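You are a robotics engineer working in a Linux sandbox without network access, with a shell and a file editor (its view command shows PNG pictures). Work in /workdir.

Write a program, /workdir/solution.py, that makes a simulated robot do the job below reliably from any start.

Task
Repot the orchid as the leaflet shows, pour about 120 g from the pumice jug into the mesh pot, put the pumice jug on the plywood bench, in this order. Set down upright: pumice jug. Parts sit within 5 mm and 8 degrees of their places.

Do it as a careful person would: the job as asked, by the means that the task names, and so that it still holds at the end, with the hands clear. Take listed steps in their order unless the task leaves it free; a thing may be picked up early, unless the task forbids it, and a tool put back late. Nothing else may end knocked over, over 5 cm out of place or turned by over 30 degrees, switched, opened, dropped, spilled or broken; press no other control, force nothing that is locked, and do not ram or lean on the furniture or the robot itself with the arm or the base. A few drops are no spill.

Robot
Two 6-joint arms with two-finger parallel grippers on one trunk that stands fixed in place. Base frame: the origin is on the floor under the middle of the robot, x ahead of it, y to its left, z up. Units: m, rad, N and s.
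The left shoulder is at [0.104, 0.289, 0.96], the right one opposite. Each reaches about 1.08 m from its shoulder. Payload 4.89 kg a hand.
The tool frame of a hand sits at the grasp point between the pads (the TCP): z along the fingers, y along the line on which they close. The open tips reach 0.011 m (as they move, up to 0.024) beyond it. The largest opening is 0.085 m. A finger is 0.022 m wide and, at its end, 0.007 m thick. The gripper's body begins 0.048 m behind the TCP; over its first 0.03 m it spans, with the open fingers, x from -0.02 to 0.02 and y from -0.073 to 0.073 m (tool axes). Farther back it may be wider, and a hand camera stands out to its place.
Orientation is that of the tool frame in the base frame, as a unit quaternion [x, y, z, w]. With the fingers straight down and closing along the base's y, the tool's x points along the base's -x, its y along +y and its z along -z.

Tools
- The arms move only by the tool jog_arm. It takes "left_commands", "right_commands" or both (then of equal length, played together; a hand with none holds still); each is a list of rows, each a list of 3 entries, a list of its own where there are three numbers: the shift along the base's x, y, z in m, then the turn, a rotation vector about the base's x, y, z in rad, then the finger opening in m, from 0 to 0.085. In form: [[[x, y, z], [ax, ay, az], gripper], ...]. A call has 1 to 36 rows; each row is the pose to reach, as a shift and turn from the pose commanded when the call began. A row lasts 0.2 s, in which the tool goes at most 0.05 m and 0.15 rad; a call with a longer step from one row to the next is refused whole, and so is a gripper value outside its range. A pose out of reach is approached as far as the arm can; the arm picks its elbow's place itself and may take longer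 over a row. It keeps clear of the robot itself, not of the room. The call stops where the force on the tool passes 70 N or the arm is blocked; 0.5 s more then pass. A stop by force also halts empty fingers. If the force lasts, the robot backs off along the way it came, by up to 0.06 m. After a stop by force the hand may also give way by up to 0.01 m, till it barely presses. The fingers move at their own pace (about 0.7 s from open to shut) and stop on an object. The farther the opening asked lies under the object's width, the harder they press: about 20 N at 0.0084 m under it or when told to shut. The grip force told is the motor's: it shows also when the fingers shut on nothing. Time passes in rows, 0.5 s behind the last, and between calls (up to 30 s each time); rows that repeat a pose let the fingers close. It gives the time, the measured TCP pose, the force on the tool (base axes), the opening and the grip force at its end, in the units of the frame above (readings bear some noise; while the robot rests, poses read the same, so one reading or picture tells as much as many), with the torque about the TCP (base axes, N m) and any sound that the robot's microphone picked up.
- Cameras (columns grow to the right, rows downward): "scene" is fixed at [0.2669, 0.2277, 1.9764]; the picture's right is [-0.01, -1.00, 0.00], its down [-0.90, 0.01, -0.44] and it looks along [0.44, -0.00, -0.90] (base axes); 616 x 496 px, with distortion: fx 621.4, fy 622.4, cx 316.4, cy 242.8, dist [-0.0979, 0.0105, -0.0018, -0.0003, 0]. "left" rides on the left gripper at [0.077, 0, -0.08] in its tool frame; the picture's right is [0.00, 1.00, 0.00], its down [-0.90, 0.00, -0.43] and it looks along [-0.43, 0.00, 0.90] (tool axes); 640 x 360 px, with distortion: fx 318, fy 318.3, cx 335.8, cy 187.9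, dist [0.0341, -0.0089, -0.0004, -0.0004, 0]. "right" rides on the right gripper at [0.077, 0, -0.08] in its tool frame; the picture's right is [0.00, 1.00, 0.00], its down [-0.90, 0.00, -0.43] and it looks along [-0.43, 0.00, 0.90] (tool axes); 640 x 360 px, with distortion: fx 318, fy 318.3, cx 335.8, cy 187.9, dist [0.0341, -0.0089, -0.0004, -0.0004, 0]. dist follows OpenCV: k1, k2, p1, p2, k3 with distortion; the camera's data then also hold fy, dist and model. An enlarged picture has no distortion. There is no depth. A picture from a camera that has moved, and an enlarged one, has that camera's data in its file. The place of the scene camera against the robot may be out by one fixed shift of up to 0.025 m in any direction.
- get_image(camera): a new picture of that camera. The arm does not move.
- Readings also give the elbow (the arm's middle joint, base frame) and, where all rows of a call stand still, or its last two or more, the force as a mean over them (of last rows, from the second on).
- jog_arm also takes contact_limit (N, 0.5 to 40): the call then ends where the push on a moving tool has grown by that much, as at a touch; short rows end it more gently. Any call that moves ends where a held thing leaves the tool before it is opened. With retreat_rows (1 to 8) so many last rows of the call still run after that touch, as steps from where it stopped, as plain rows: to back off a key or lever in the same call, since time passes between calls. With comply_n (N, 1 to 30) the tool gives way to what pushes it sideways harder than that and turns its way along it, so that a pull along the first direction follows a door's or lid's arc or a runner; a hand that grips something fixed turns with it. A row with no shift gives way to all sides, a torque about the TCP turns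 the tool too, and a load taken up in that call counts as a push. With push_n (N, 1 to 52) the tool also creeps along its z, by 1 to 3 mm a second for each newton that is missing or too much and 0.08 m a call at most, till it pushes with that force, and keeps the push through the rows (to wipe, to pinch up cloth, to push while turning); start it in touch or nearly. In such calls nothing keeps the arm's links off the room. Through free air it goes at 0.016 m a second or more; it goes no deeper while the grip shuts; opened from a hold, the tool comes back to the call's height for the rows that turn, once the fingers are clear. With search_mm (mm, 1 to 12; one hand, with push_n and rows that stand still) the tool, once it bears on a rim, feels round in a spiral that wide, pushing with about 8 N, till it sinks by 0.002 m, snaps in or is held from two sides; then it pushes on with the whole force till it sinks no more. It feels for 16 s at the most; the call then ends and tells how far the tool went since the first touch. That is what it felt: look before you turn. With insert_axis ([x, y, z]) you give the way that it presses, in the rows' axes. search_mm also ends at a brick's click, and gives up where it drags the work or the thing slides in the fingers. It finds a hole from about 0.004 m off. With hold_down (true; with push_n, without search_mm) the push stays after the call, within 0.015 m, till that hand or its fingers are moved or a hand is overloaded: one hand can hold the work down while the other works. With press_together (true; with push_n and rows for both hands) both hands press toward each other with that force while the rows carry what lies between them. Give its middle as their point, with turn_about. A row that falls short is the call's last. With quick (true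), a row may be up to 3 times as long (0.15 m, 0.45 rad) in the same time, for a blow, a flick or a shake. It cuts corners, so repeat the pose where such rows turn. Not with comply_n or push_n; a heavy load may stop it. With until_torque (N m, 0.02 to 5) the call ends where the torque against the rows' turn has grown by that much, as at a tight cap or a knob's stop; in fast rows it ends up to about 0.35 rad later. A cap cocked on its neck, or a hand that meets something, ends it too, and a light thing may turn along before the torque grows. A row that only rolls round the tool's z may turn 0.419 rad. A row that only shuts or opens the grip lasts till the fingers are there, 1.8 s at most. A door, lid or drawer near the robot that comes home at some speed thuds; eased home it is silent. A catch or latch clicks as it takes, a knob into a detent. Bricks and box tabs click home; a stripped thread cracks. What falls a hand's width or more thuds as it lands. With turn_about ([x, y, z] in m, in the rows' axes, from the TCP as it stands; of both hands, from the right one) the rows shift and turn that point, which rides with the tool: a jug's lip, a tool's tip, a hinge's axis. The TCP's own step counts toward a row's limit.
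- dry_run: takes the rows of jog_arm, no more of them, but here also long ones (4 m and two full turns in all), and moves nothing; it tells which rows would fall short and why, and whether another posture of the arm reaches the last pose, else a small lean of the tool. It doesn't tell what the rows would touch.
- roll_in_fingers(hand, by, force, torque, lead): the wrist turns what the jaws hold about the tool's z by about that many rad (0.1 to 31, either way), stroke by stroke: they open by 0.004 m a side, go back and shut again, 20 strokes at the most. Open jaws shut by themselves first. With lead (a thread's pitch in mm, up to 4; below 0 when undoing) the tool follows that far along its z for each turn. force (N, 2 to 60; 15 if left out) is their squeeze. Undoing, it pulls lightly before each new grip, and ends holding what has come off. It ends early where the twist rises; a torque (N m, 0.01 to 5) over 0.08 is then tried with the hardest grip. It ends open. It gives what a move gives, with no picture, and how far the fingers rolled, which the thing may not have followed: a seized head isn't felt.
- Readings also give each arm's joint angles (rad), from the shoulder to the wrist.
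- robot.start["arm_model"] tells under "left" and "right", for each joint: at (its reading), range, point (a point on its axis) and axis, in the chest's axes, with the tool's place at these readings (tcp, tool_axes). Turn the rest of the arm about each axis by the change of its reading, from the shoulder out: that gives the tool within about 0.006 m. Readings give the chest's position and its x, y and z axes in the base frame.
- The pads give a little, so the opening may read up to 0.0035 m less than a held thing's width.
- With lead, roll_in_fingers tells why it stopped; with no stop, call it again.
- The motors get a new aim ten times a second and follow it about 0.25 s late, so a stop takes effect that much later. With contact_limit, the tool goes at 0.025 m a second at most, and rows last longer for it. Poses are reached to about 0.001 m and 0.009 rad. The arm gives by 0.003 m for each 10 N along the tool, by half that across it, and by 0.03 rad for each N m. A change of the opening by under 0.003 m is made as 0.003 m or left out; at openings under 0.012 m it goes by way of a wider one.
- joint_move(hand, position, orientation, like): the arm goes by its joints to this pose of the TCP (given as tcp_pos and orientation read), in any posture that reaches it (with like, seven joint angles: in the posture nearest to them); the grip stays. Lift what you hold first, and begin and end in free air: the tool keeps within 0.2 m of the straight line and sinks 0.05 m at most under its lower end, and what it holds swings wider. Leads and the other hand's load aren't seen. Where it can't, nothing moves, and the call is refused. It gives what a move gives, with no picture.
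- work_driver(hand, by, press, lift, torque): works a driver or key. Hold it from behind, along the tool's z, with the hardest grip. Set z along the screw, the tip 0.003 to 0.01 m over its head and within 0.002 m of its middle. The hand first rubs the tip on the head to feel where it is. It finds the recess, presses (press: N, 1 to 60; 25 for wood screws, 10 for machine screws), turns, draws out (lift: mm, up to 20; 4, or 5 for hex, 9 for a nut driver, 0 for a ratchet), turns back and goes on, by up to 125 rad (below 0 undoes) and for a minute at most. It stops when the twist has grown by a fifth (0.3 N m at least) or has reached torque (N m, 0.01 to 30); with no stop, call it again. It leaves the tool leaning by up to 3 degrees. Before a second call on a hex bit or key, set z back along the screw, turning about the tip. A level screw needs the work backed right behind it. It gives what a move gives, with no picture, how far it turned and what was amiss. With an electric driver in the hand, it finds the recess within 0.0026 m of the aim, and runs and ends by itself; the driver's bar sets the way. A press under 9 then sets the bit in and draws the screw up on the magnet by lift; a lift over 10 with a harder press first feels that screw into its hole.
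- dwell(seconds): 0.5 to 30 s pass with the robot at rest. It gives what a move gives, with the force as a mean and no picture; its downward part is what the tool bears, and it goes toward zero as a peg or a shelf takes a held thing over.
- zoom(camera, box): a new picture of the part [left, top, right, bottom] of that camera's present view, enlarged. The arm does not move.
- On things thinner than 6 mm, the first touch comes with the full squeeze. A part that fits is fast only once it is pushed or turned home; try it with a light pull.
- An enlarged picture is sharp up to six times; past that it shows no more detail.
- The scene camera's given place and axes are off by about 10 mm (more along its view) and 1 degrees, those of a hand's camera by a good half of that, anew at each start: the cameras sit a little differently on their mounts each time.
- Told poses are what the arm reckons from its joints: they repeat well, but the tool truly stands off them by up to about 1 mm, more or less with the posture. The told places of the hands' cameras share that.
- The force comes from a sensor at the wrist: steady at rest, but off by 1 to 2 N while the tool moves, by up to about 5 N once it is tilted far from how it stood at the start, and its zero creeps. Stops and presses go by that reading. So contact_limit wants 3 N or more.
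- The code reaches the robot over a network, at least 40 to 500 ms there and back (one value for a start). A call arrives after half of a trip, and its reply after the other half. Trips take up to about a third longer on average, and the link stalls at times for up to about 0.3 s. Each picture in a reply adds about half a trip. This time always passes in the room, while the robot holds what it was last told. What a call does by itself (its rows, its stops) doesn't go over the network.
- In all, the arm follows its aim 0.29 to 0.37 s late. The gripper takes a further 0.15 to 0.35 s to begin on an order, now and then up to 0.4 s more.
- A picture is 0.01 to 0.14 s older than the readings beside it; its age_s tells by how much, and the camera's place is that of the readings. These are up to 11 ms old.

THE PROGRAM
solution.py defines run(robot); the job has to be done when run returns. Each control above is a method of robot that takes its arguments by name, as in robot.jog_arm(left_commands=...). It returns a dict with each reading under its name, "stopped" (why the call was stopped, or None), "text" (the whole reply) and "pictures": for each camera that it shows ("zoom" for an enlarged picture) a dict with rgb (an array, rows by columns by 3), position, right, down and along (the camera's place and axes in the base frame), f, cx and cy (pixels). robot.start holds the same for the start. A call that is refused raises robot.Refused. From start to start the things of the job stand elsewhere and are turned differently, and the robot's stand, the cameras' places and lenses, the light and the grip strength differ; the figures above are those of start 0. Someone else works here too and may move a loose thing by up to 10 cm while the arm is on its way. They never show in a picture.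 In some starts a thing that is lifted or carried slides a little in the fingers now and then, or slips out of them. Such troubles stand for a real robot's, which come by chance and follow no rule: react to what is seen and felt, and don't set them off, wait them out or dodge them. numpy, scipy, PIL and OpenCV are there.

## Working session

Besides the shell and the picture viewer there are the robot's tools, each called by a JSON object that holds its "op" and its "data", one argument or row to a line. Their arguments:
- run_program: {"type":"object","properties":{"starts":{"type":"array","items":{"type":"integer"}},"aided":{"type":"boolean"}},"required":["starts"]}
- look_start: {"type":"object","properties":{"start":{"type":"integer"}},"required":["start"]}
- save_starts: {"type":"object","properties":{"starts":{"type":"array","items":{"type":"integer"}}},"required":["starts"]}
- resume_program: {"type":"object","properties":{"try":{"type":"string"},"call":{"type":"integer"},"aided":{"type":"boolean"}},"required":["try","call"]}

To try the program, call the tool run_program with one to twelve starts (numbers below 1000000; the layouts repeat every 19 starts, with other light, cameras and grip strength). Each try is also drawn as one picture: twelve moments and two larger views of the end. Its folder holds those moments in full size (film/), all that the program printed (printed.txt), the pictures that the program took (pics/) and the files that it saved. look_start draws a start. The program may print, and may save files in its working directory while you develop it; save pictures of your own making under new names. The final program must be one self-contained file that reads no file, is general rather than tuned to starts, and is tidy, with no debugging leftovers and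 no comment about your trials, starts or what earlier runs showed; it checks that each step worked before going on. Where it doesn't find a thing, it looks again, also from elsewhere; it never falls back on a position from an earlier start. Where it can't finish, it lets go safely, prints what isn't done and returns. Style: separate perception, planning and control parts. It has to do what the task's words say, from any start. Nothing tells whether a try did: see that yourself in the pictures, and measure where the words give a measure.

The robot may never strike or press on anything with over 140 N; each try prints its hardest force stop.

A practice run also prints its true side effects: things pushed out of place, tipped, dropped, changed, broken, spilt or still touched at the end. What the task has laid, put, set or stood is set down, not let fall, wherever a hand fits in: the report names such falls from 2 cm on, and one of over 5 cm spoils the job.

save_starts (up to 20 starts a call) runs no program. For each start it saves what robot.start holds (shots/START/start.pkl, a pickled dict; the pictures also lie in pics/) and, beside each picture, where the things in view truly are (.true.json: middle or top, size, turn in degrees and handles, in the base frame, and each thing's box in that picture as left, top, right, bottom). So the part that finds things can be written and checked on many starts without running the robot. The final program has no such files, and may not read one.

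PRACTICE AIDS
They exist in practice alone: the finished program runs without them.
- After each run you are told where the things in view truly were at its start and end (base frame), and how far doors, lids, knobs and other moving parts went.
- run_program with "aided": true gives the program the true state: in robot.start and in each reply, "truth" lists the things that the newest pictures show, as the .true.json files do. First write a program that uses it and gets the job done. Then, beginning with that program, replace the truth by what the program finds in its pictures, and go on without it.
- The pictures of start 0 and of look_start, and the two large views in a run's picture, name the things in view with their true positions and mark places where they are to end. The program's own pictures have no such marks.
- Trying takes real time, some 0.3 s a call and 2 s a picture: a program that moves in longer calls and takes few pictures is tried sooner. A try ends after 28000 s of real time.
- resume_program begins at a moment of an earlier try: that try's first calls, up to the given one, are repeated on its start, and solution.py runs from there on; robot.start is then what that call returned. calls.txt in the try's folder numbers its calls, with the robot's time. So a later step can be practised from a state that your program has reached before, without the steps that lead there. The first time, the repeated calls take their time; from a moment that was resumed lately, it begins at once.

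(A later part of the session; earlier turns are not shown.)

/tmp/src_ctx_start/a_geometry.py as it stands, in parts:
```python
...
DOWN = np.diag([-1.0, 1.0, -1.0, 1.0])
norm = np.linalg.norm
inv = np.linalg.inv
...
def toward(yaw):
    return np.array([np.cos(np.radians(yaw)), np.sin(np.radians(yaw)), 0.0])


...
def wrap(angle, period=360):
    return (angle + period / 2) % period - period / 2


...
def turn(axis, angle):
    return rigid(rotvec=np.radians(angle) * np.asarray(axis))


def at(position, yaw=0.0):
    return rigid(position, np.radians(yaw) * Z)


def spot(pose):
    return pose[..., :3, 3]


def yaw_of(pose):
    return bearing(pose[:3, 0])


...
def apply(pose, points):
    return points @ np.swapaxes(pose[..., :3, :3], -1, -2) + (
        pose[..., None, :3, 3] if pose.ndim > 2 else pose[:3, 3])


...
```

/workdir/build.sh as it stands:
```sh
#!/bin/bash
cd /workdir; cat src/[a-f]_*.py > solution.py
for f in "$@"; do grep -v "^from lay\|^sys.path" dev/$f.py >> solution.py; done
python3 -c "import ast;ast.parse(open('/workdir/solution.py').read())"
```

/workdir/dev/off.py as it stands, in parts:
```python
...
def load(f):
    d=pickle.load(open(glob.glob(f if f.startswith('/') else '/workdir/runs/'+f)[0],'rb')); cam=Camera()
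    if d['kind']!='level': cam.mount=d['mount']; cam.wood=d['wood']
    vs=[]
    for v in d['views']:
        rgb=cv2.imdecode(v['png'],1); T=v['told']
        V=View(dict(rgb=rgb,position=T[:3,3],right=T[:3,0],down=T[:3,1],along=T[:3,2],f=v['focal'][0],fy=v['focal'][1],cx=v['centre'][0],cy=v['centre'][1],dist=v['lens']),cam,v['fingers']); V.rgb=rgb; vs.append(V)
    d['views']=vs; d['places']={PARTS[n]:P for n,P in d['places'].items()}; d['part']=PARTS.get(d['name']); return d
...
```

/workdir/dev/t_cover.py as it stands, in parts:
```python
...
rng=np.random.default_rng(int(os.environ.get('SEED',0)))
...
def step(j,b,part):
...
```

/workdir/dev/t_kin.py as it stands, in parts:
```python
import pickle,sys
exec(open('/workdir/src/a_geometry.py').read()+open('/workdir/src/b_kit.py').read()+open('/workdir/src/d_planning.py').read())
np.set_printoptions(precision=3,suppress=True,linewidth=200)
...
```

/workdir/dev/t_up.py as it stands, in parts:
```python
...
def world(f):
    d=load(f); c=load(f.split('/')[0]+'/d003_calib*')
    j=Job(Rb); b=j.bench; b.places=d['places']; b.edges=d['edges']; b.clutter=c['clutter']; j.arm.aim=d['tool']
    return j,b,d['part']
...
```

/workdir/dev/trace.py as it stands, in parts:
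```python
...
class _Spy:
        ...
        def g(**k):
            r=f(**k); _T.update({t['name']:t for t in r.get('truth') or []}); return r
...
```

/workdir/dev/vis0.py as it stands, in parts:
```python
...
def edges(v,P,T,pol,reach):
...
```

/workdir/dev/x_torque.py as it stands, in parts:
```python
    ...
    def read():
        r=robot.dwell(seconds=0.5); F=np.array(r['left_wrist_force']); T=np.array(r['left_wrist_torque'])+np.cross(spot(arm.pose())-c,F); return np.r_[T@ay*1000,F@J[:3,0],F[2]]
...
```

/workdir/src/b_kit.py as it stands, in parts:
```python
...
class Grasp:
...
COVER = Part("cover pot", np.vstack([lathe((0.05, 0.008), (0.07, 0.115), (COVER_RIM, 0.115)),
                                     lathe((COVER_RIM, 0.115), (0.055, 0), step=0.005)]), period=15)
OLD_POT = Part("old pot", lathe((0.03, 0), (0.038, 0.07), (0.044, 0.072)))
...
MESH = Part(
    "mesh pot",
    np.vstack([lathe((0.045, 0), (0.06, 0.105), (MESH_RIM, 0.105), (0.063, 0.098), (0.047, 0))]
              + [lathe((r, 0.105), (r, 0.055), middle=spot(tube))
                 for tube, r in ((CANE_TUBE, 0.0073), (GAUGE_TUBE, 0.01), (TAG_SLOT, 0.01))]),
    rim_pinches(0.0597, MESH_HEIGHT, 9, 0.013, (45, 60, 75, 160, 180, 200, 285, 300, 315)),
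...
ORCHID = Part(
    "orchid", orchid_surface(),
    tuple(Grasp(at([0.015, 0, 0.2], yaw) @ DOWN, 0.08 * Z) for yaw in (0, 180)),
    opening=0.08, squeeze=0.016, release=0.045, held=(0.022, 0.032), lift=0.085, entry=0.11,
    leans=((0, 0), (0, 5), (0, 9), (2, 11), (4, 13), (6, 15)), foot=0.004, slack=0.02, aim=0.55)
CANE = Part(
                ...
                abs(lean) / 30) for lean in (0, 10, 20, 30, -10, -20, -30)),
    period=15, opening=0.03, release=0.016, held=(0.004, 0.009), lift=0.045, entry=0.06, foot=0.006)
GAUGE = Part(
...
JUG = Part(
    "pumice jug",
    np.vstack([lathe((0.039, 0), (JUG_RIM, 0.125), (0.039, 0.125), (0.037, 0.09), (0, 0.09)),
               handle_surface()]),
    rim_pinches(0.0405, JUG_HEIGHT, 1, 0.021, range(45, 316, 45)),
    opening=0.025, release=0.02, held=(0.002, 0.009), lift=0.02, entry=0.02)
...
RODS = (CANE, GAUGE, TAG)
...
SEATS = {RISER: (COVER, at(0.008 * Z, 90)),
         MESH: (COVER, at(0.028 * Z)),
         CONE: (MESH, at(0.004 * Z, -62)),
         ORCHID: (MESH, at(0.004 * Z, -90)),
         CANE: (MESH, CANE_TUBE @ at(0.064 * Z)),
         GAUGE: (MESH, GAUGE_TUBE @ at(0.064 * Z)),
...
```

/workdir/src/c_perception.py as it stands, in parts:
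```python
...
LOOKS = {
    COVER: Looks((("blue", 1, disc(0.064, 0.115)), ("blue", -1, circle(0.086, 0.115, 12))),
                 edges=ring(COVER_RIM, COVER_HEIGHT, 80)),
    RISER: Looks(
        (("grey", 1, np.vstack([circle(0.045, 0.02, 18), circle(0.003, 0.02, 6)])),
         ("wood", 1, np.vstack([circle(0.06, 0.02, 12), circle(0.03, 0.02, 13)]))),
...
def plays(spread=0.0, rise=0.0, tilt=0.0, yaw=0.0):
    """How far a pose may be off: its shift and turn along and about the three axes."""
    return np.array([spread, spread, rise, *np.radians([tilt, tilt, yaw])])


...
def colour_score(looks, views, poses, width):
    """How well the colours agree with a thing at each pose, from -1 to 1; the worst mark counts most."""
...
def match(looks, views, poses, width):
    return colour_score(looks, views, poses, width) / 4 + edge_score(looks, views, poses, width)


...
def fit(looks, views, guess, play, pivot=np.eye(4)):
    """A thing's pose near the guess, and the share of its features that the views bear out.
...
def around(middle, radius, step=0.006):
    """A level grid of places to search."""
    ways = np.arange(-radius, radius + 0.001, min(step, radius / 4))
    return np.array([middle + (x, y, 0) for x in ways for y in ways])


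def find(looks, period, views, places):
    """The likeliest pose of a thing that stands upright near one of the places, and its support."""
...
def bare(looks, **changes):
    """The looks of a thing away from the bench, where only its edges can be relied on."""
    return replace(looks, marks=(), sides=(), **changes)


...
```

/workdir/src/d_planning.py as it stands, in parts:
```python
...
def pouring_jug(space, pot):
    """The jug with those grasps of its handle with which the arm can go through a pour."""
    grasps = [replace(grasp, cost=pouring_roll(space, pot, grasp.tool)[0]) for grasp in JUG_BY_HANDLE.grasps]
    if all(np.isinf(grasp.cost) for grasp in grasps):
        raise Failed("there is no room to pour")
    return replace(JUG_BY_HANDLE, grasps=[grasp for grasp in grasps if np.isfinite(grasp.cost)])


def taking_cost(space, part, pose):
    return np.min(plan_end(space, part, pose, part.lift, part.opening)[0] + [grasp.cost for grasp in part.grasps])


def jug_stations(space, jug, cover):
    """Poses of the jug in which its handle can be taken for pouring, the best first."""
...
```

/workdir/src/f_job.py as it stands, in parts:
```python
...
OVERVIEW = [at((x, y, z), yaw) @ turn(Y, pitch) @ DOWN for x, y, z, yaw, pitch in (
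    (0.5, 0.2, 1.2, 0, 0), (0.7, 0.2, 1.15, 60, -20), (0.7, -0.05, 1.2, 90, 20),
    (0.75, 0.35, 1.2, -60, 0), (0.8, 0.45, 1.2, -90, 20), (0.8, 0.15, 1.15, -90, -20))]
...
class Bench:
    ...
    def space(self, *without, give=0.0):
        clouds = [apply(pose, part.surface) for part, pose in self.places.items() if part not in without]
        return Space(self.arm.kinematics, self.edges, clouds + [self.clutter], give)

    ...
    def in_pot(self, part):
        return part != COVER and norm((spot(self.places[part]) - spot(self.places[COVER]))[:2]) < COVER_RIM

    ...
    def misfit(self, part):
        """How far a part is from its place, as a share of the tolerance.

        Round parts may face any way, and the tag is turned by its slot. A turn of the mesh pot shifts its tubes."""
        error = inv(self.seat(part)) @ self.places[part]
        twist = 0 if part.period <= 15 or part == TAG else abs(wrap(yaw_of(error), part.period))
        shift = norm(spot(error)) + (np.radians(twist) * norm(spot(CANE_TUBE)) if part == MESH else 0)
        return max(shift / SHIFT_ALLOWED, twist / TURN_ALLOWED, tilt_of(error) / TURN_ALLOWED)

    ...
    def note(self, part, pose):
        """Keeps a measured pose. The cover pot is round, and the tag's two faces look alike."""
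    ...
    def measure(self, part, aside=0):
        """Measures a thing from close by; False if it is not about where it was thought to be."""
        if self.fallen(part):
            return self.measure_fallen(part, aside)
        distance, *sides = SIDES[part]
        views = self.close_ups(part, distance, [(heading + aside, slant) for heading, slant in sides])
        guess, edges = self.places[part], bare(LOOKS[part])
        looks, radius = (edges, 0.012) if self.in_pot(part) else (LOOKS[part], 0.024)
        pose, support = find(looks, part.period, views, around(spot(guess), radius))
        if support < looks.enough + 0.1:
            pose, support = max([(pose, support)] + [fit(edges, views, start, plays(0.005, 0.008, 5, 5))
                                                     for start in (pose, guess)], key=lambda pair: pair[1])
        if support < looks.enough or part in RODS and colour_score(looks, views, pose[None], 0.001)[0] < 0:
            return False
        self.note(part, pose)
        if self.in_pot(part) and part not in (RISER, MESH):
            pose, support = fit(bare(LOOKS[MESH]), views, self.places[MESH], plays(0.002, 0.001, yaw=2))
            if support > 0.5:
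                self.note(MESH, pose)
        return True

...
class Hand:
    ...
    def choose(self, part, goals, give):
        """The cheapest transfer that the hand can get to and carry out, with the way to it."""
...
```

View /workdir/dev/o.png

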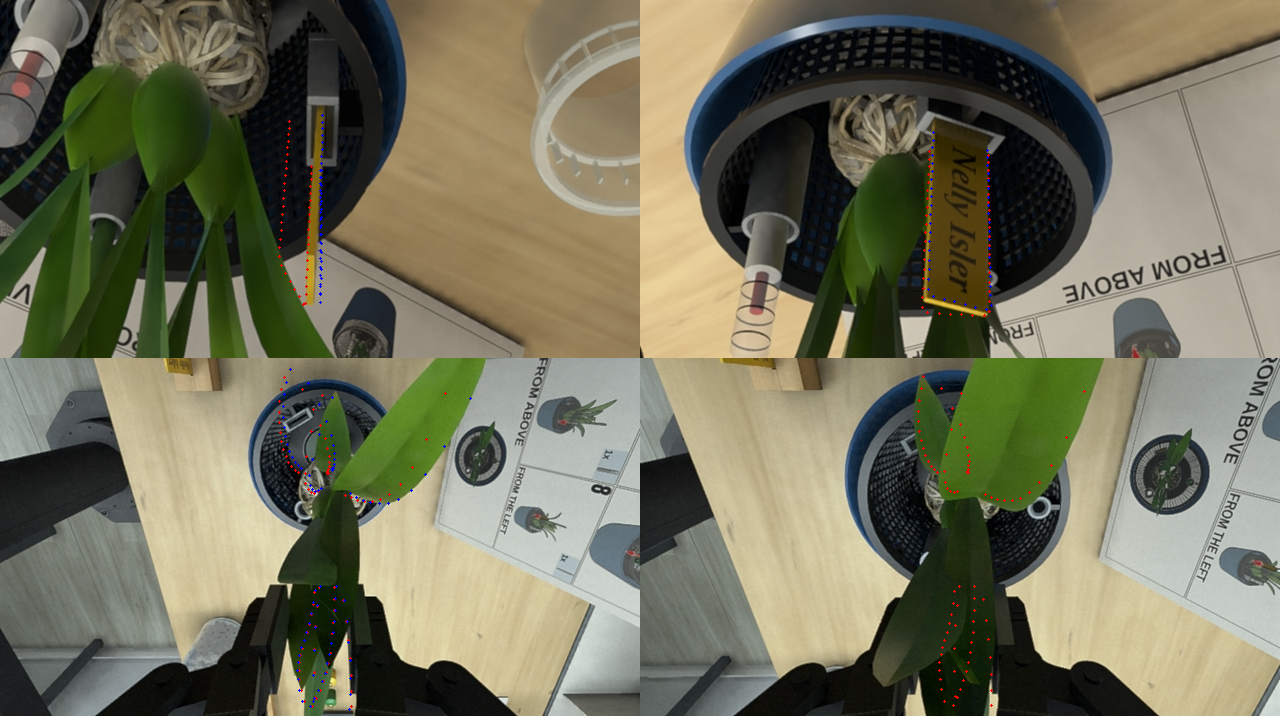

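```bash
cd /workdir/dev && cat > t_w.py <<'EOF'
from off import *
for f in sorted(glob.glob('/workdir/runs/060*/d*_look_nametag.pkl')+glob.glob('/workdir/runs/059*/d*_look_nametag.pkl')):
    d=load(f); part=d['part']; seat=d['places'][MESH]@SEATS[part][1]
    if norm((spot(seat)-spot(d['places'][part]))[:2])>0.02: continue
    e=bare(LOOKS[part]); v=d['views']; out=[]
    for P,su in (find(e,360,v,around(spot(seat),0.012)), fit(e,v,seat,plays(0.002,0.002,2,3)), fit(e,v,seat,plays(0.005,0.008,5,5))):
        E=inv(seat)@P; out.append(f"{spot(E)*1000} {wrap(yaw_of(E),180):5.1f} su {su:.2f} m {match(e,v,P[None],0.001)[0]:.2f} c {colour_score(LOOKS[part],v,P[None],0.001)[0]:.2f}")
    print(f[14:32],' | '.join(out))
EOF
python t_w.py
```

```text
059_start176/d029_ [2.9 0.3 0.1]   2.0 su 0.78 m 0.70 c 0.40 | [-1.7 -1.1 -1.6]   1.4 su 0.80 m 0.68 c 0.13 | [ 1.8  0.9 -0.2]  -1.5 su 0.98 m 0.69 c 0.51
059_start216/d029_ [-0.8  0.4  0.3]  -2.8 su 0.81 m 0.62 c 0.16 | [1.5 0.9 0.6]   0.2 su 0.88 m 0.66 c 0.10 | [1.8 1.1 0.4]   0.2 su 0.86 m 0.66 c 0.09
059_start219/d029_ [ 3.5  0.5 -0.3]   3.6 su 0.91 m 0.66 c -0.00 | [ 0.4 -0.3 -0.6]  -0.3 su 0.85 m 0.66 c 0.30 | [ 0.3 -0.3 -0.6]  -0.5 su 0.90 m 0.66 c 0.31
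059_start220/d029_ [-0.8 -0.8  0.4]   1.2 su 0.90 m 0.66 c 0.04 | [-0.9 -0.8 -1.7]   1.1 su 0.92 m 0.70 c 0.06 | [-0.9 -1.  -1.7]   1.2 su 0.93 m 0.70 c 0.05
059_start224/d035_ [-1.2 -1.8  0. ]   2.2 su 0.88 m 0.67 c -0.05 | [-1.3 -1.1 -2.3]   2.0 su 0.86 m 0.68 c -0.05 | [-1.4 -1.7 -2.4]   2.2 su 0.82 m 0.70 c -0.05
060_start207/d048_ [ 1.2  0.3 -0.5]  -0.8 su 0.97 m 0.63 c 0.10 | [ 0.1  0.2 -0.8]   4.2 su 0.83 m 0.62 c 0.13 | [ 1.2  0.3 -0.6]  -0.8 su 0.98 m 0.63 c 0.10
060_start231/d032_ [-0.1 -0.8  0.2]   7.5 su 0.93 m 0.64 c 0.26 | [ 0.9 -1.   1.2]  -0.1 su 0.99 m 0.66 c 0.16 | [ 0.9 -1.1  1.2]  -0.1 su 0.99 m 0.66 c 0.16
060_start232/d036_ [ 0.9 -0.3  1.3]  -0.5 su 0.91 m 0.67 c 0.13 | [ 0.9 -0.3 -0.1]  -0.3 su 0.94 m 0.68 c 0.10 | [-0.2 -0.6  0.2]   5.9 su 0.83 m 0.69 c 0.20
060_start233/d029_ [-0.6 -0.2 -0.3]  15.7 su 0.76 m 0.55 c 0.23 | [ 2.  -0.7  0.1]  -1.0 su 0.91 m 0.70 c 0.08 | [-2.4 -2.8 -1.4]   0.2 su 0.92 m 0.71 c 0.24
060_start233/d030_ [-1.1 -1.5 -0.1]   0.1 su 0.86 m 0.70 c 0.28 | [-0.9 -1.2 -0.1]   0.1 su 0.85 m 0.70 c 0.29 | [-1.  -1.5 -0.1]   0.0 su 0.86 m 0.70 c 0.28
060_start234/d040_ [ 0.8  0.1 -0.1]  -0.1 su 0.88 m 0.67 c 0.05 | [ 0.8  0.  -0.1]   0.1 su 0.90 m 0.68 c 0.05 | [ 0.9  0.1 -0.2]   0.1 su 0.88 m 0.67 c 0.05
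```

```bash
cd /workdir && python - <<'EOF'
p='src/f_job.py'; s=open(p).read()
s=s.replace("        if support < looks.enough + 0.1:\n","        if support < looks.enough + 0.1 or self.in_pot(part):\n")
s=s.replace("""        shift = norm(spot(error)) + (np.radians(twist)""","""        point = part.height / 2 * Z * (part in RODS)
        shift = norm(apply(error, point) - point) + (np.radians(twist)""")
open(p,'w').write(s)
p='src/b_kit.py'; s=open(p).read()
s=s.replace("""    tuple(Grasp(at([0.015, 0, 0.2], yaw) @ DOWN, 0.08 * Z) for yaw in (0, 180)),
    opening=0.08, squeeze=0.016, release=0.045, held=(0.022, 0.032), lift=0.085, entry=0.11,
""","""    tuple(Grasp(at([0.015, 0, 0.2]) @ turn(Y, lean) @ turn(Z, yaw) @ DOWN, 0.08 * Z, lean / 6)
          for lean in (0, 8, 16) for yaw in (0, 180)),
    opening=0.08, squeeze=0.016, release=0.045, held=(0.022, 0.032), lift=0.085, entry=0.11, early=0.028,
""")
s=s.replace("""held=(0.004, 0.009), lift=0.045, entry=0.06, foot=0.006)""","""held=(0.004, 0.009), lift=0.045, entry=0.06, early=0.028,
    foot=0.006)""")
open(p,'w').write(s)
EOF
cat dev/t_cover.py | head -40; ls shots; python3 -c "
import json;d=json.load(open('/workdir/shots/0/pics/000_scene.true.json'));print(d if isinstance(d,dict) and len(str(d))<600 else str(d)[:600])"; ls runs | sed 's/_.*//' | sort | uniq -c | tail -8; ls runs/*/d003_calib* | sed 's/.*start//; s/\/.*//' | awk '{print $1%19}' | sort -n | uniq -c | tr '\n' ' '
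```

```text
from t_up import *
rng=np.random.default_rng(int(os.environ.get('SEED',0)))
def sample(b,part):
    home=b.places[part]; sp=b.space(part)
    for _ in range(500):
        mid=spot(home)+np.r_[rng.normal(size=2)*0.07,0]+rng.uniform(0,0.5)*(spot(b.seat(part))-spot(home))
        roll=rng.uniform(0,360) if part==MESH else rng.choice([90,-90]) if part==ORCHID else rng.choice([0,180]) if part==TAG else 180
        P=turn(Z,rng.uniform(0,360))@turn(Y,FALLEN[part][0])@turn(Z,roll)@at(-part.height/2*Z)
        P=at([*mid[:2],b.level()-apply(P,part.surface)[:,2].min()])@P
        pts=apply(P,part.surface)
        if part==ORCHID:
            P=at((b.level()-pts[part.surface[:,2]<0.07][:,2].min())*Z)@P; pts=apply(P,part.surface)
        if sp.tree.query(pts)[0].min()>0.003 and mid[0]>b.edges[0]+0.02 and mid[1]<b.edges[1]-0.02: return P
def step(j,b,part):
    h=j.hand
    if part==CANE and b.fallen(part):
        P=b.places[part]; P=min(P,end_for_end(part,P),key=partial(taking_cost,b.space(part),*PICKED_UP[part])); b.places[part]=P@turn(Z,bearing(P[2]))
    for give in (0,0.004):
        for n,offer in enumerate(h.offers(part)):
            c=h.choose(*offer,give)
            if c: return c[0],give
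    return None,None
if __name__=='__main__':
  runs=sorted(glob.glob('/workdir/runs/05[13]_start*'))
  for name in sys.argv[2:]:
    part=PARTS[name]; res=Counter(); t0=time.time(); bad=[]
    for k in range(int(sys.argv[1])):
        r=runs[k%len(runs)]; fs=sorted(glob.glob(r+'/*look_'+name.replace(' ','')+'*'))
        if not fs: continue
        j,b,_=world(fs[0].replace('/workdir/runs/','')); b.homes[part]=b.places[part]; b.places[part]=P=sample(b,part); j.arm.aim=OVERVIEW[0]; out=[]
        for n in range(3):
            plan,give=step(j,b,part)
            if plan is None: out.append('X'); bad.append((fs[0],P)); break
            b.places[part]=plan.goal
            out.append(('lie' if b.fallen(part) else 'seat' if b.misfit(part)<0.9 else 'up')+('*' if give else ''))
            if not b.fallen(part): break
        res[' '.join(out)]+=1
    print(name,dict(res),round(time.time()-t0),'s',flush=True); pickle.dump(bad,open(f'/tmp/bad_{name[:3]}.pkl','wb'))
0
1
10
11
12
13
14
15
16
162
17
18
2
3
4
5
6
7
8
9
{'time_s': 0.0, 'things': [{'name': 'pot riser', 'centre': [0.803, 0.106, 0.75], 'size': [0.094, 0.094, 0.02], 'yaw': -85.0, 'tilt': 0, 'foot_top_z': [0.74, 0.76], 'box': [340, 255, 385, 299]}, {'name': 'mesh pot', 'centre': [1.034, -0.022, 0.793], 'size': [0.126, 0.123, 0.105], 'yaw': -64.0, 'tilt': 0, 'foot_top_z': [0.74, 0.845], 'box': [389, 136, 451, 204]}, {'name': 'air cone', 'centre': [0.72, 0.225, 0.764], 'size': [0.048, 0.048, 0.048], 'yaw': -78.0, 'tilt': 0, 'foot_top_z': [0.74, 0.788], 'box': [295, 305, 318, 327]}, {'name': 'potbound orchid', 'centre': [0.818, 0.441, 0.869], 'size':
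      6 053
      7 054
      4 055
      6 056
      4 057
      6 058
      6 059
      6 060
      3 0       3 1       3 2       4 3       4 4       5 5       3 6       4 7       3 8       2 9       1 10       3 11       2 12       1 13       2 14       2 15       1 16       4 17       1 18 
```

```bash
cd /workdir/dev && cat > t_moved.py <<'EOF'
from t_cover import *
def moved(b,part):
    home=b.places[part]; sp=b.space(part,*([OLD_POT] if part==ORCHID else []))
    shape=(OLD_POT if part==ORCHID else part).surface; rad=np.percentile(norm(shape[:,:2],axis=1),90)
    for _ in range(500):
        P=at(rng.uniform(0.05,0.1)*toward(rng.uniform(0,360)))@home
        pts=apply(P,np.vstack([shape,part.surface]))
        if sp.tree.query(pts)[0].min()>0.012 and P[0,3]-rad>b.edges[0]+0.015 and P[1,3]+rad<b.edges[1]-0.012: return P
def jugstep(j,b):
    jug=pouring_jug(b.space(JUG),b.places[MESH]); out=[]
    if taking_cost(b.space(JUG),jug,b.places[JUG])>min(g.cost for g in jug.grasps)+1:
        st=jug_stations(b.space(JUG),jug,b.places[COVER])
        c=j.hand.choose(JUG,st,0) or j.hand.choose(JUG,st,0.004)
        if not c: return 'X'
        b.places[JUG]=c[0].goal; out.append('moved')
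    c=j.hand.choose(jug,[(b.places[JUG],0)],0) or j.hand.choose(jug,[(b.places[JUG],0)],0.004)
    return ' '.join(out+['ok' if c else 'X'])
if __name__=='__main__':
  runs={}
  for r in sorted(glob.glob('/workdir/runs/*_start*')):
    if glob.glob(r+'/d003_calib*') and glob.glob(r+'/*look_pumicejug*') and r[14:17] not in ('054','055','056','057'): runs[int(r.split('start')[1])%19]=r
  print(sorted(runs)); runs=list(runs.values())
  for name in sys.argv[2:]:
    part=PARTS[name]; res=Counter(); t0=time.time(); bad=[]
    for k in range(int(sys.argv[1])):
        r=runs[k%len(runs)]; fs=sorted(glob.glob(r+'/*look_'+name.replace(' ','')+'*'))
        if not fs: continue
        j,b,_=world(fs[0].replace('/workdir/runs/','')); P=moved(b,part)
        if P is None: continue
        b.note(part,P); j.arm.aim=OVERVIEW[0]; out=[]
        if part==JUG: out=[jugstep(j,b)]
        else:
          for n in range(3):
            plan,give=step(j,b,part)
            if plan is None: out.append('X'); break
            b.places[part]=plan.goal; out.append(('seat' if b.misfit(part)<0.5 else 'via')+('*' if give else ''))
            if b.misfit(part)<0.5: break
        if 'X' in out[-1]: bad.append((fs[0],P)); print('  BAD',fs[0][14:],fmt(P),(spot(P)-spot(b.places[COVER]))*1000,flush=True)
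        res[' '.join(out)]+=1
    print(name,dict(res),round(time.time()-t0),'s',flush=True); pickle.dump(bad,open(f'/tmp/badm_{name[:3]}.pkl','wb'))
EOF
(timeout 560 python t_moved.py 57 orchid riser "air cone" > /tmp/m1.txt 2>&1 &) ; timeout 560 python t_moved.py 57 "mesh pot" "pumice jug" > /tmp/m2.txt 2>&1; sleep 5; cat /tmp/m1.txt /tmp/m2.txt
```

```text
[0, 1, 2, 3, 4, 5, 6, 7, 8, 9, 10, 11, 12, 13, 14, 15, 16, 17, 18]
  BAD 051_start202/d017_look_orchid.pkl [1016.0 359.1 739.3] yaw -87.8 tilt 0.2 [136.4 198.4   0.1]
  BAD 051_start202/d017_look_orchid.pkl [1022.5 373.5 739.3] yaw -87.8 tilt 0.2 [142.9 212.7   0.1]
orchid {'seat': 54, 'X': 2, 'via seat': 1} 61 s
riser {'seat': 57} 85 s
  BAD 053_start154/d018_look_aircone.pkl [937.1 335.2 739.4] yaw 13.7 tilt 0.0 [157.1 173.9  -0.3]
[0, 1, 2, 3, 4, 5, 6, 7, 8, 9, 10, 11, 12, 13, 14, 15, 16, 17, 18]
mesh pot {'seat': 57} 79 s
pumice jug {'moved ok': 57} 187 s
```

```bash
sleep 20; cat /tmp/m1.txt; pgrep -f t_moved; pkill -f t_moved; cd /workdir && ./build.sh trace; sed -n '/look mesh pot/,/look air cone/p' runs/060_start232/log.txt | head -12; sed -n '/look pumice/,$p' runs/060_start234/log.txt | cut -c1-170 | head -50
```

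```text
[0, 1, 2, 3, 4, 5, 6, 7, 8, 9, 10, 11, 12, 13, 14, 15, 16, 17, 18]
  BAD 051_start202/d017_look_orchid.pkl [1016.0 359.1 739.3] yaw -87.8 tilt 0.2 [136.4 198.4   0.1]
  BAD 051_start202/d017_look_orchid.pkl [1022.5 373.5 739.3] yaw -87.8 tilt 0.2 [142.9 212.7   0.1]
orchid {'seat': 54, 'X': 2, 'via seat': 1} 61 s
riser {'seat': 57} 85 s
  BAD 053_start154/d018_look_aircone.pkl [937.1 335.2 739.4] yaw 13.7 tilt 0.0 [157.1 173.9  -0.3]
13965
13968
  281 look mesh pot [760.9 61.8 740.1] yaw -17.2 tilt 0.0 su 0.84
  299 MISHAP the mesh pot is not in the hand | w 0.0 [711.5 99.3 884.8] yaw 52.8 tilt 170.9 stopped in row 8 (left hand): the held thing left the tool; the commanded pose is now the measured one
  313 look mesh pot [760.5 64.2 740.1] yaw -13.1 tilt 0.0 su 0.82
  331   took mesh pot w 0.0044 F 39.2 tool [708.9 98.0 886.1] yaw 56.6 tilt 171.0
  335   held mesh pot [1.5 1.2 0.5] ang 2.0 su 0.77
  344   lowered mesh pot feels 2 [0.2 0.5 0.2] tilt 0
  357 look mesh pot [730.7 261.8 768.2] yaw 1.1 tilt 0.0 su 0.81 SEAT [0.6 0.5 0.2] 1.1 0.33 True
  360 look air cone [599.5 194.1 741.3] yaw 13.9 tilt 0.0 su 0.96
  741 look pumice jug [780.4 -41.0 740.1] yaw -122.8 tilt 0.0 su 0.80
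  757   took pumice jug w 0.0039 F 21.6 tool [746.3 -18.9 887.7] yaw -122.8 tilt 179.1
  759 MISHAP the arm did not get through (stopped in row 6 (left hand): the held thing left the tool; the commanded pose is now the measured one) | w 0.0 [740.0 -31.1 917
  771 look pumice jug [756.6 -29.0 739.7] yaw -122.5 tilt 0.0 su 0.78
  785   took pumice jug w 0.0051 F 23.0 tool [765.4 -68.8 887.5] yaw -167.3 tilt 179.0
  796   lowered pumice jug feels 2 [-0.3 -0.2  1. ] tilt 0
  808 look pumice jug [701.0 -161.0 739.5] yaw 161.0 tilt 0.0 su 0.79
  826   took pumice jug w 0.0108 F 24.9 tool [637.0 -139.0 863.9] yaw -18.3 tilt 75.1
  829    jug slid [-0.8 -0.1] swing -0.7 su 0.63 tilt 0.6 
  840 POURED 0.0 level 69.3
  913 TIP 9 [87.2 93. ]
  935 POURED 87.2 level 34.0
  950    jug slid [11.   2.6] swing 3.7 su 0.66 tilt 74.1 LOOSE
  952 TIP 3 [93.5 93.5]
  963   lowered pumice jug feels 2 [0.4 0.3 1.1] tilt 0
  977 look pumice jug [708.1 -162.5 739.6] yaw 161.3 tilt 0.0 su 0.82
  995   took pumice jug w 0.0108 F 24.3 tool [644.5 -141.2 864.2] yaw -19.1 tilt 80.3
 1004    jug slid [-1.4 -0.1] swing -0.2 su 0.64 tilt 64.8 
 1027 TIP 3 [93.5 93.5]
 1050 POURED 98.3 level 29.5
 1082 TIP 2 [94. 94.]
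 1105 POURED 109.9 level 24.8
 1131 TIP 1 [94.4 94.4]
 1154 POURED 107.5 level 25.8
 1186 TIP 2 [94.3 94.3]
 1208 POURED 121.9 level 19.9
 1223   lowered pumice jug feels 2 [-0.4 -0.3  1.3] tilt 0
 1237 look pumice jug [707.1 -162.8 739.7] yaw 161.2 tilt 0.0 su 0.79
```

{"op": "run_program", "data": {
  "starts": [230,235,236,237,238,239]
}}

```text
start 230: the program ran to its end; ended at 968 s after 320 calls; force stops 0; side effects: none; picture: runs/061_start230/film.png
truly, at the start (base frame, m): pot riser middle [0.613, 0.027, 0.75], turned -88.0 degrees; mesh pot middle [0.849, -0.107, 0.793], turned -166.0 degrees; air cone middle [0.916, 0.288, 0.764], turned 63.0 degrees; potbound orchid middle [0.735, 0.388, 0.869], turned -103.0 degrees; green cane middle [0.638, 0.348, 0.846], turned -90.0 degrees; water level gauge middle [0.635, 0.301, 0.791], turned -90.0 degrees; yellow name tag middle [0.636, 0.251, 0.791], turned -90.0 degrees; pumice jug middle [0.636, -0.101, 0.803], turned 180.0 degrees; plywood bench top [0.86, -0.179, 0.74], turned -90.0 degrees; outgrown clear pot middle [0.734, 0.384, 0.776], turned -103.0 degrees; glazed cover pot middle [0.78, 0.161, 0.798], turned -90.0 degrees
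truly, at the end (base frame, m): mesh pot middle [0.778, 0.16, 0.821], turned -90.0 degrees; air cone middle [0.779, 0.16, 0.796], turned 141.0 degrees; potbound orchid middle [0.781, 0.164, 0.902], turned -92.0 degrees; green cane middle [0.822, 0.158, 0.932], turned -90.0 degrees; water level gauge middle [0.756, 0.12, 0.877], turned -90.0 degrees; yellow name tag middle [0.756, 0.201, 0.887], turned -152.0 degrees; pumice jug middle [0.579, -0.152, 0.803], turned 152.0 degrees; plywood bench top [0.86, -0.179, 0.74], turned -90.0 degrees; blue riser middle [0.65, -0.358, 0.799], turned -90.0 degrees; yellow riser middle [0.65, -0.41, 0.792], turned -90.0 degrees; green riser middle [0.65, -0.306, 0.807], turned -90.0 degrees; pressure gauge middle [0.65, -0.462, 0.771], turned -90.0 degrees; red riser middle [0.65, -0.254, 0.784], turned -90.0 degrees
Done; about 123 g were poured.

start 235: the program ran to its end; ended at 886 s after 284 calls; force stops 0; side effects: none; picture: runs/061_start235/film.png
truly, at the start (base frame, m): pot riser middle [0.528, 0.074, 0.75], turned -95.0 degrees; mesh pot middle [0.685, -0.109, 0.793], turned -75.0 degrees; air cone middle [0.626, 0.027, 0.764], turned -89.0 degrees; potbound orchid middle [0.733, 0.371, 0.869], turned -122.0 degrees; green cane middle [0.538, 0.348, 0.846], turned -90.0 degrees; water level gauge middle [0.535, 0.301, 0.791], turned -90.0 degrees; yellow name tag middle [0.536, 0.251, 0.791], turned -90.0 degrees; pumice jug middle [0.454, -0.132, 0.803], turned -119.0 degrees; plywood bench top [0.76, -0.179, 0.74], turned -90.0 degrees; red riser middle [0.55, -0.254, 0.784], turned -90.0 degrees; green riser middle [0.55, -0.306, 0.807], turned -90.0 degrees; blue riser middle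 [0.55, -0.358, 0.799], turned -90.0 degrees; yellow mist nozzle middle [0.68, -0.244, 0.755], turned -90.0 degrees; green mist nozzle middle [0.68, -0.299, 0.755], turned -90.0 degrees; red mist nozzle middle [0.74, -0.244, 0.755], turned -90.0 degrees; glazed cover pot middle [0.68, 0.161, 0.798], turned -90.0 degrees
truly, at the end (base frame, m): mesh pot middle [0.682, 0.161, 0.821], turned -90.0 degrees; potbound orchid middle [0.685, 0.166, 0.902], turned -91.0 degrees; green cane middle [0.733, 0.162, 0.932], turned -83.0 degrees; water level gauge middle [0.662, 0.121, 0.877], turned -90.0 degrees; yellow name tag middle [0.662, 0.203, 0.887], turned -152.0 degrees; pumice jug middle [0.545, -0.056, 0.803], turned 138.0 degrees; plywood bench top [0.76, -0.179, 0.74], turned -90.0 degrees; blue riser middle [0.55, -0.358, 0.799], turned -90.0 degrees; yellow riser middle [0.55, -0.41, 0.792], turned -90.0 degrees; green riser middle [0.55, -0.306, 0.807], turned -90.0 degrees; red riser middle [0.55, -0.254, 0.784], turned -90.0 degrees; glazed cover pot middle [0.68, 0.161, 0.798], turned -90.0 degrees
Done; about 116 g were poured.

start 236: the program ran to its end; ended at 1282 s after 389 calls; force stops 0; side effects: none; picture: runs/061_start236/film.png
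truly, at the start (base frame, m): pot riser middle [0.501, 0.01, 0.75], turned -35.0 degrees; mesh pot middle [0.708, -0.065, 0.793], turned 175.0 degrees; air cone middle [0.483, 0.226, 0.764], turned -15.0 degrees; potbound orchid middle [0.763, 0.454, 0.869], turned -80.0 degrees; green cane middle [0.538, 0.399, 0.846], turned -90.0 degrees; water level gauge middle [0.535, 0.351, 0.791], turned -90.0 degrees; yellow name tag middle [0.536, 0.301, 0.791], turned -90.0 degrees; pumice jug middle [0.694, 0.069, 0.803], turned -1.0 degrees; red riser middle [0.55, -0.204, 0.784], turned -90.0 degrees; green riser middle [0.55, -0.256, 0.807], turned -90.0 degrees; blue riser middle [0.55, -0.308, 0.799], turned -90.0 degrees; outgrown clear pot middle [0.764, 0.45, 0.776], turned -80.0 degrees; glazed cover pot middle [0.68, 0.211, 0.798], turned -90.0 degrees; yellow mist nozzle middle [0.68, -0.194, 0.755], turned -90.0 degrees
truly, at the end (base frame, m): mesh pot middle [0.68, 0.211, 0.821], turned -89.0 degrees; potbound orchid middle [0.682, 0.215, 0.902], turned -90.0 degrees; green cane middle [0.727, 0.212, 0.932], turned -130.0 degrees; water level gauge middle [0.66, 0.171, 0.877], turned -77.0 degrees; yellow name tag middle [0.658, 0.253, 0.887], turned -151.0 degrees; pumice jug middle [0.498, -0.092, 0.803], turned 134.0 degrees; plywood bench top [0.76, -0.129, 0.74], turned -90.0 degrees; yellow riser middle [0.55, -0.36, 0.792], turned -90.0 degrees; blue riser middle [0.55, -0.308, 0.799], turned -90.0 degrees; pressure gauge middle [0.55, -0.412, 0.771], turned -90.0 degrees; green riser middle [0.55, -0.256, 0.807], turned -90.0 degrees; nozzle strainer middle [0.55, -0.489, 0.759], turned -90.0 degrees; glazed cover pot middle [0.68, 0.211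, 0.798], turned -90.0 degrees
While placing the cane: the arm did not get through (stopped in row 12 (left hand): the held thing left the tool; the commanded pose is now the measured one).
Done; about 130 g were poured.

start 237: the program ran to its end; ended at 1050 s after 300 calls; force stops 0; side effects: rp jug tipped; spilled 13 ml or g; something was spilt; picture: runs/061_start237/film.png
truly, at the start (base frame, m): pot riser middle [0.504, 0.096, 0.75], turned -126.0 degrees; mesh pot middle [0.7, -0.133, 0.793], turned 71.0 degrees; air cone middle [0.461, 0.234, 0.764], turned 88.0 degrees; potbound orchid middle [0.724, 0.372, 0.869], turned -97.0 degrees; green cane middle [0.538, 0.348, 0.846], turned -90.0 degrees; water level gauge middle [0.535, 0.301, 0.791], turned -90.0 degrees; yellow name tag middle [0.536, 0.251, 0.791], turned -90.0 degrees; pumice jug middle [0.511, -0.156, 0.803], turned 167.0 degrees; plywood bench top [0.76, -0.179, 0.74], turned -90.0 degrees; green riser middle [0.55, -0.306, 0.807], turned -90.0 degrees; red riser middle [0.55, -0.254, 0.784], turned -90.0 degrees; blue riser middle [0.55, -0.358, 0.799], turned -90.0 degrees; yellow riser middle [0.55, -0.41, 0.792], turned -90.0 degrees
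truly, at the end (base frame, m): mesh pot middle [0.68, 0.162, 0.821], turned -91.0 degrees; potbound orchid middle [0.681, 0.165, 0.902], turned -92.0 degrees; green cane middle [0.729, 0.163, 0.932], turned -97.0 degrees; water level gauge middle [0.658, 0.122, 0.877], turned -91.0 degrees; yellow name tag middle [0.658, 0.204, 0.887], turned -153.0 degrees; pumice jug middle [0.625, -0.098, 0.799], turned 61.0 degrees; plywood bench top [0.76, -0.179, 0.74], turned -90.0 degrees; blue riser middle [0.55, -0.358, 0.799], turned -90.0 degrees; yellow riser middle [0.55, -0.41, 0.792], turned -90.0 degrees; green riser middle [0.55, -0.306, 0.807], turned -90.0 degrees; pressure gauge middle [0.55, -0.462, 0.771], turned -90.0 degrees; red riser middle [0.55, -0.254, 0.784], turned -90.0 degrees; glazed cover pot middle [0.68, 0.161, 0.798], turned -90.0 degrees
While pouring the pumice: the arm did not get through (stopped in row 9 (left hand): the held thing left the tool; the commanded pose is now the measured one).
While pouring the pumice: the pumice jug is not to be found.
While pouring the pumice: the pumice jug is not to be found.
While pouring the pumice: the pumice jug is not to be found.
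Not done: pouring the pumice, setting the jug down

start 238: the program ran to its end; ended at 1032 s after 316 calls; force stops 0; side effects: none; picture: runs/061_start238/film.png
truly, at the start (base frame, m): pot riser middle [0.616, 0.078, 0.75], turned -89.0 degrees; mesh pot middle [0.823, 0.034, 0.793], turned 90.0 degrees; air cone middle [0.548, 0.402, 0.764], turned -74.0 degrees; potbound orchid middle [0.716, 0.42, 0.869], turned -73.0 degrees; green cane middle [0.638, 0.398, 0.846], turned -90.0 degrees; water level gauge middle [0.635, 0.351, 0.791], turned -90.0 degrees; yellow name tag middle [0.636, 0.301, 0.791], turned -90.0 degrees; pumice jug middle [0.627, -0.059, 0.803], turned 73.0 degrees; plywood bench top [0.86, -0.129, 0.74], turned -90.0 degrees; green riser middle [0.65, -0.256, 0.807], turned -90.0 degrees
truly, at the end (base frame, m): mesh pot middle [0.781, 0.211, 0.821], turned -91.0 degrees; potbound orchid middle [0.784, 0.214, 0.902], turned -94.0 degrees; green cane middle [0.83, 0.207, 0.932], turned -96.0 degrees; water level gauge middle [0.759, 0.171, 0.877], turned -92.0 degrees; yellow name tag middle [0.761, 0.254, 0.887], turned -156.0 degrees; pumice jug middle [0.591, -0.094, 0.803], turned 136.0 degrees; plywood bench top [0.86, -0.129, 0.74], turned -90.0 degrees; yellow riser middle [0.65, -0.36, 0.792], turned -90.0 degrees; blue riser middle [0.65, -0.308, 0.799], turned -90.0 degrees; green riser middle [0.65, -0.256, 0.807], turned -90.0 degrees
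Done; about 125 g were poured.

start 239: the program ran to its end; ended at 907 s after 288 calls; force stops 0; side effects: none; picture: runs/061_start239/film.png
truly, at the start (base frame, m): pot riser middle [0.649, -0.006, 0.75], turned 52.0 degrees; mesh pot middle [0.802, 0.0, 0.793], turned -4.0 degrees; air cone middle [0.617, 0.156, 0.764], turned 55.0 degrees; potbound orchid middle [0.736, 0.392, 0.869], turned -122.0 degrees; green cane middle [0.638, 0.348, 0.846], turned -90.0 degrees; water level gauge middle [0.635, 0.301, 0.791], turned -90.0 degrees; yellow name tag middle [0.636, 0.251, 0.791], turned -90.0 degrees; pumice jug middle [0.618, -0.142, 0.803], turned 177.0 degrees; plywood bench top [0.86, -0.179, 0.74], turned -90.0 degrees; green riser middle [0.65, -0.306, 0.807], turned -90.0 degrees; red riser middle [0.65, -0.254, 0.784], turned -90.0 degrees; blue riser middle [0.65, -0.358, 0.799], turned -90.0 degrees; yellow riser middle [0.65, -0.41, 0.792], turned -90.0 degrees; yellow mist nozzle middle [0.78, -0.244, 0.755], turned -90.0 degrees; green mist nozzle middle [0.78, -0.299, 0.755], turned -90.0 degrees; pressure gauge middle [0.65, -0.462, 0.771], turned -90.0 degrees
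truly, at the end (base frame, m): pot riser middle [0.78, 0.162, 0.758], turned 30.0 degrees; mesh pot middle [0.78, 0.161, 0.821], turned -91.0 degrees; air cone middle [0.782, 0.161, 0.796], turned 54.0 degrees; potbound orchid middle [0.783, 0.167, 0.902], turned -92.0 degrees; green cane middle [0.828, 0.158, 0.932], turned -83.0 degrees; water level gauge middle [0.759, 0.121, 0.877], turned -91.0 degrees; yellow name tag middle [0.759, 0.203, 0.887], turned -153.0 degrees; pumice jug middle [0.619, -0.142, 0.803], turned 177.0 degrees; plywood bench top [0.86, -0.179, 0.74], turned -90.0 degrees; blue riser middle [0.65, -0.358, 0.799], turned -90.0 degrees; yellow riser middle [0.65, -0.41, 0.792], turned -90.0 degrees; green riser middle [0.65, -0.306, 0.807], turned -90.0 degrees; pressure gauge middle [0.65, -0.462, 0.771], turned -90.0 degrees; red riser middle [0.65, -0.254, 0.784], turned -90.0 degrees
While placing the mesh pot: the mesh pot is not in the hand.
Done; about 120 g were poured.
```

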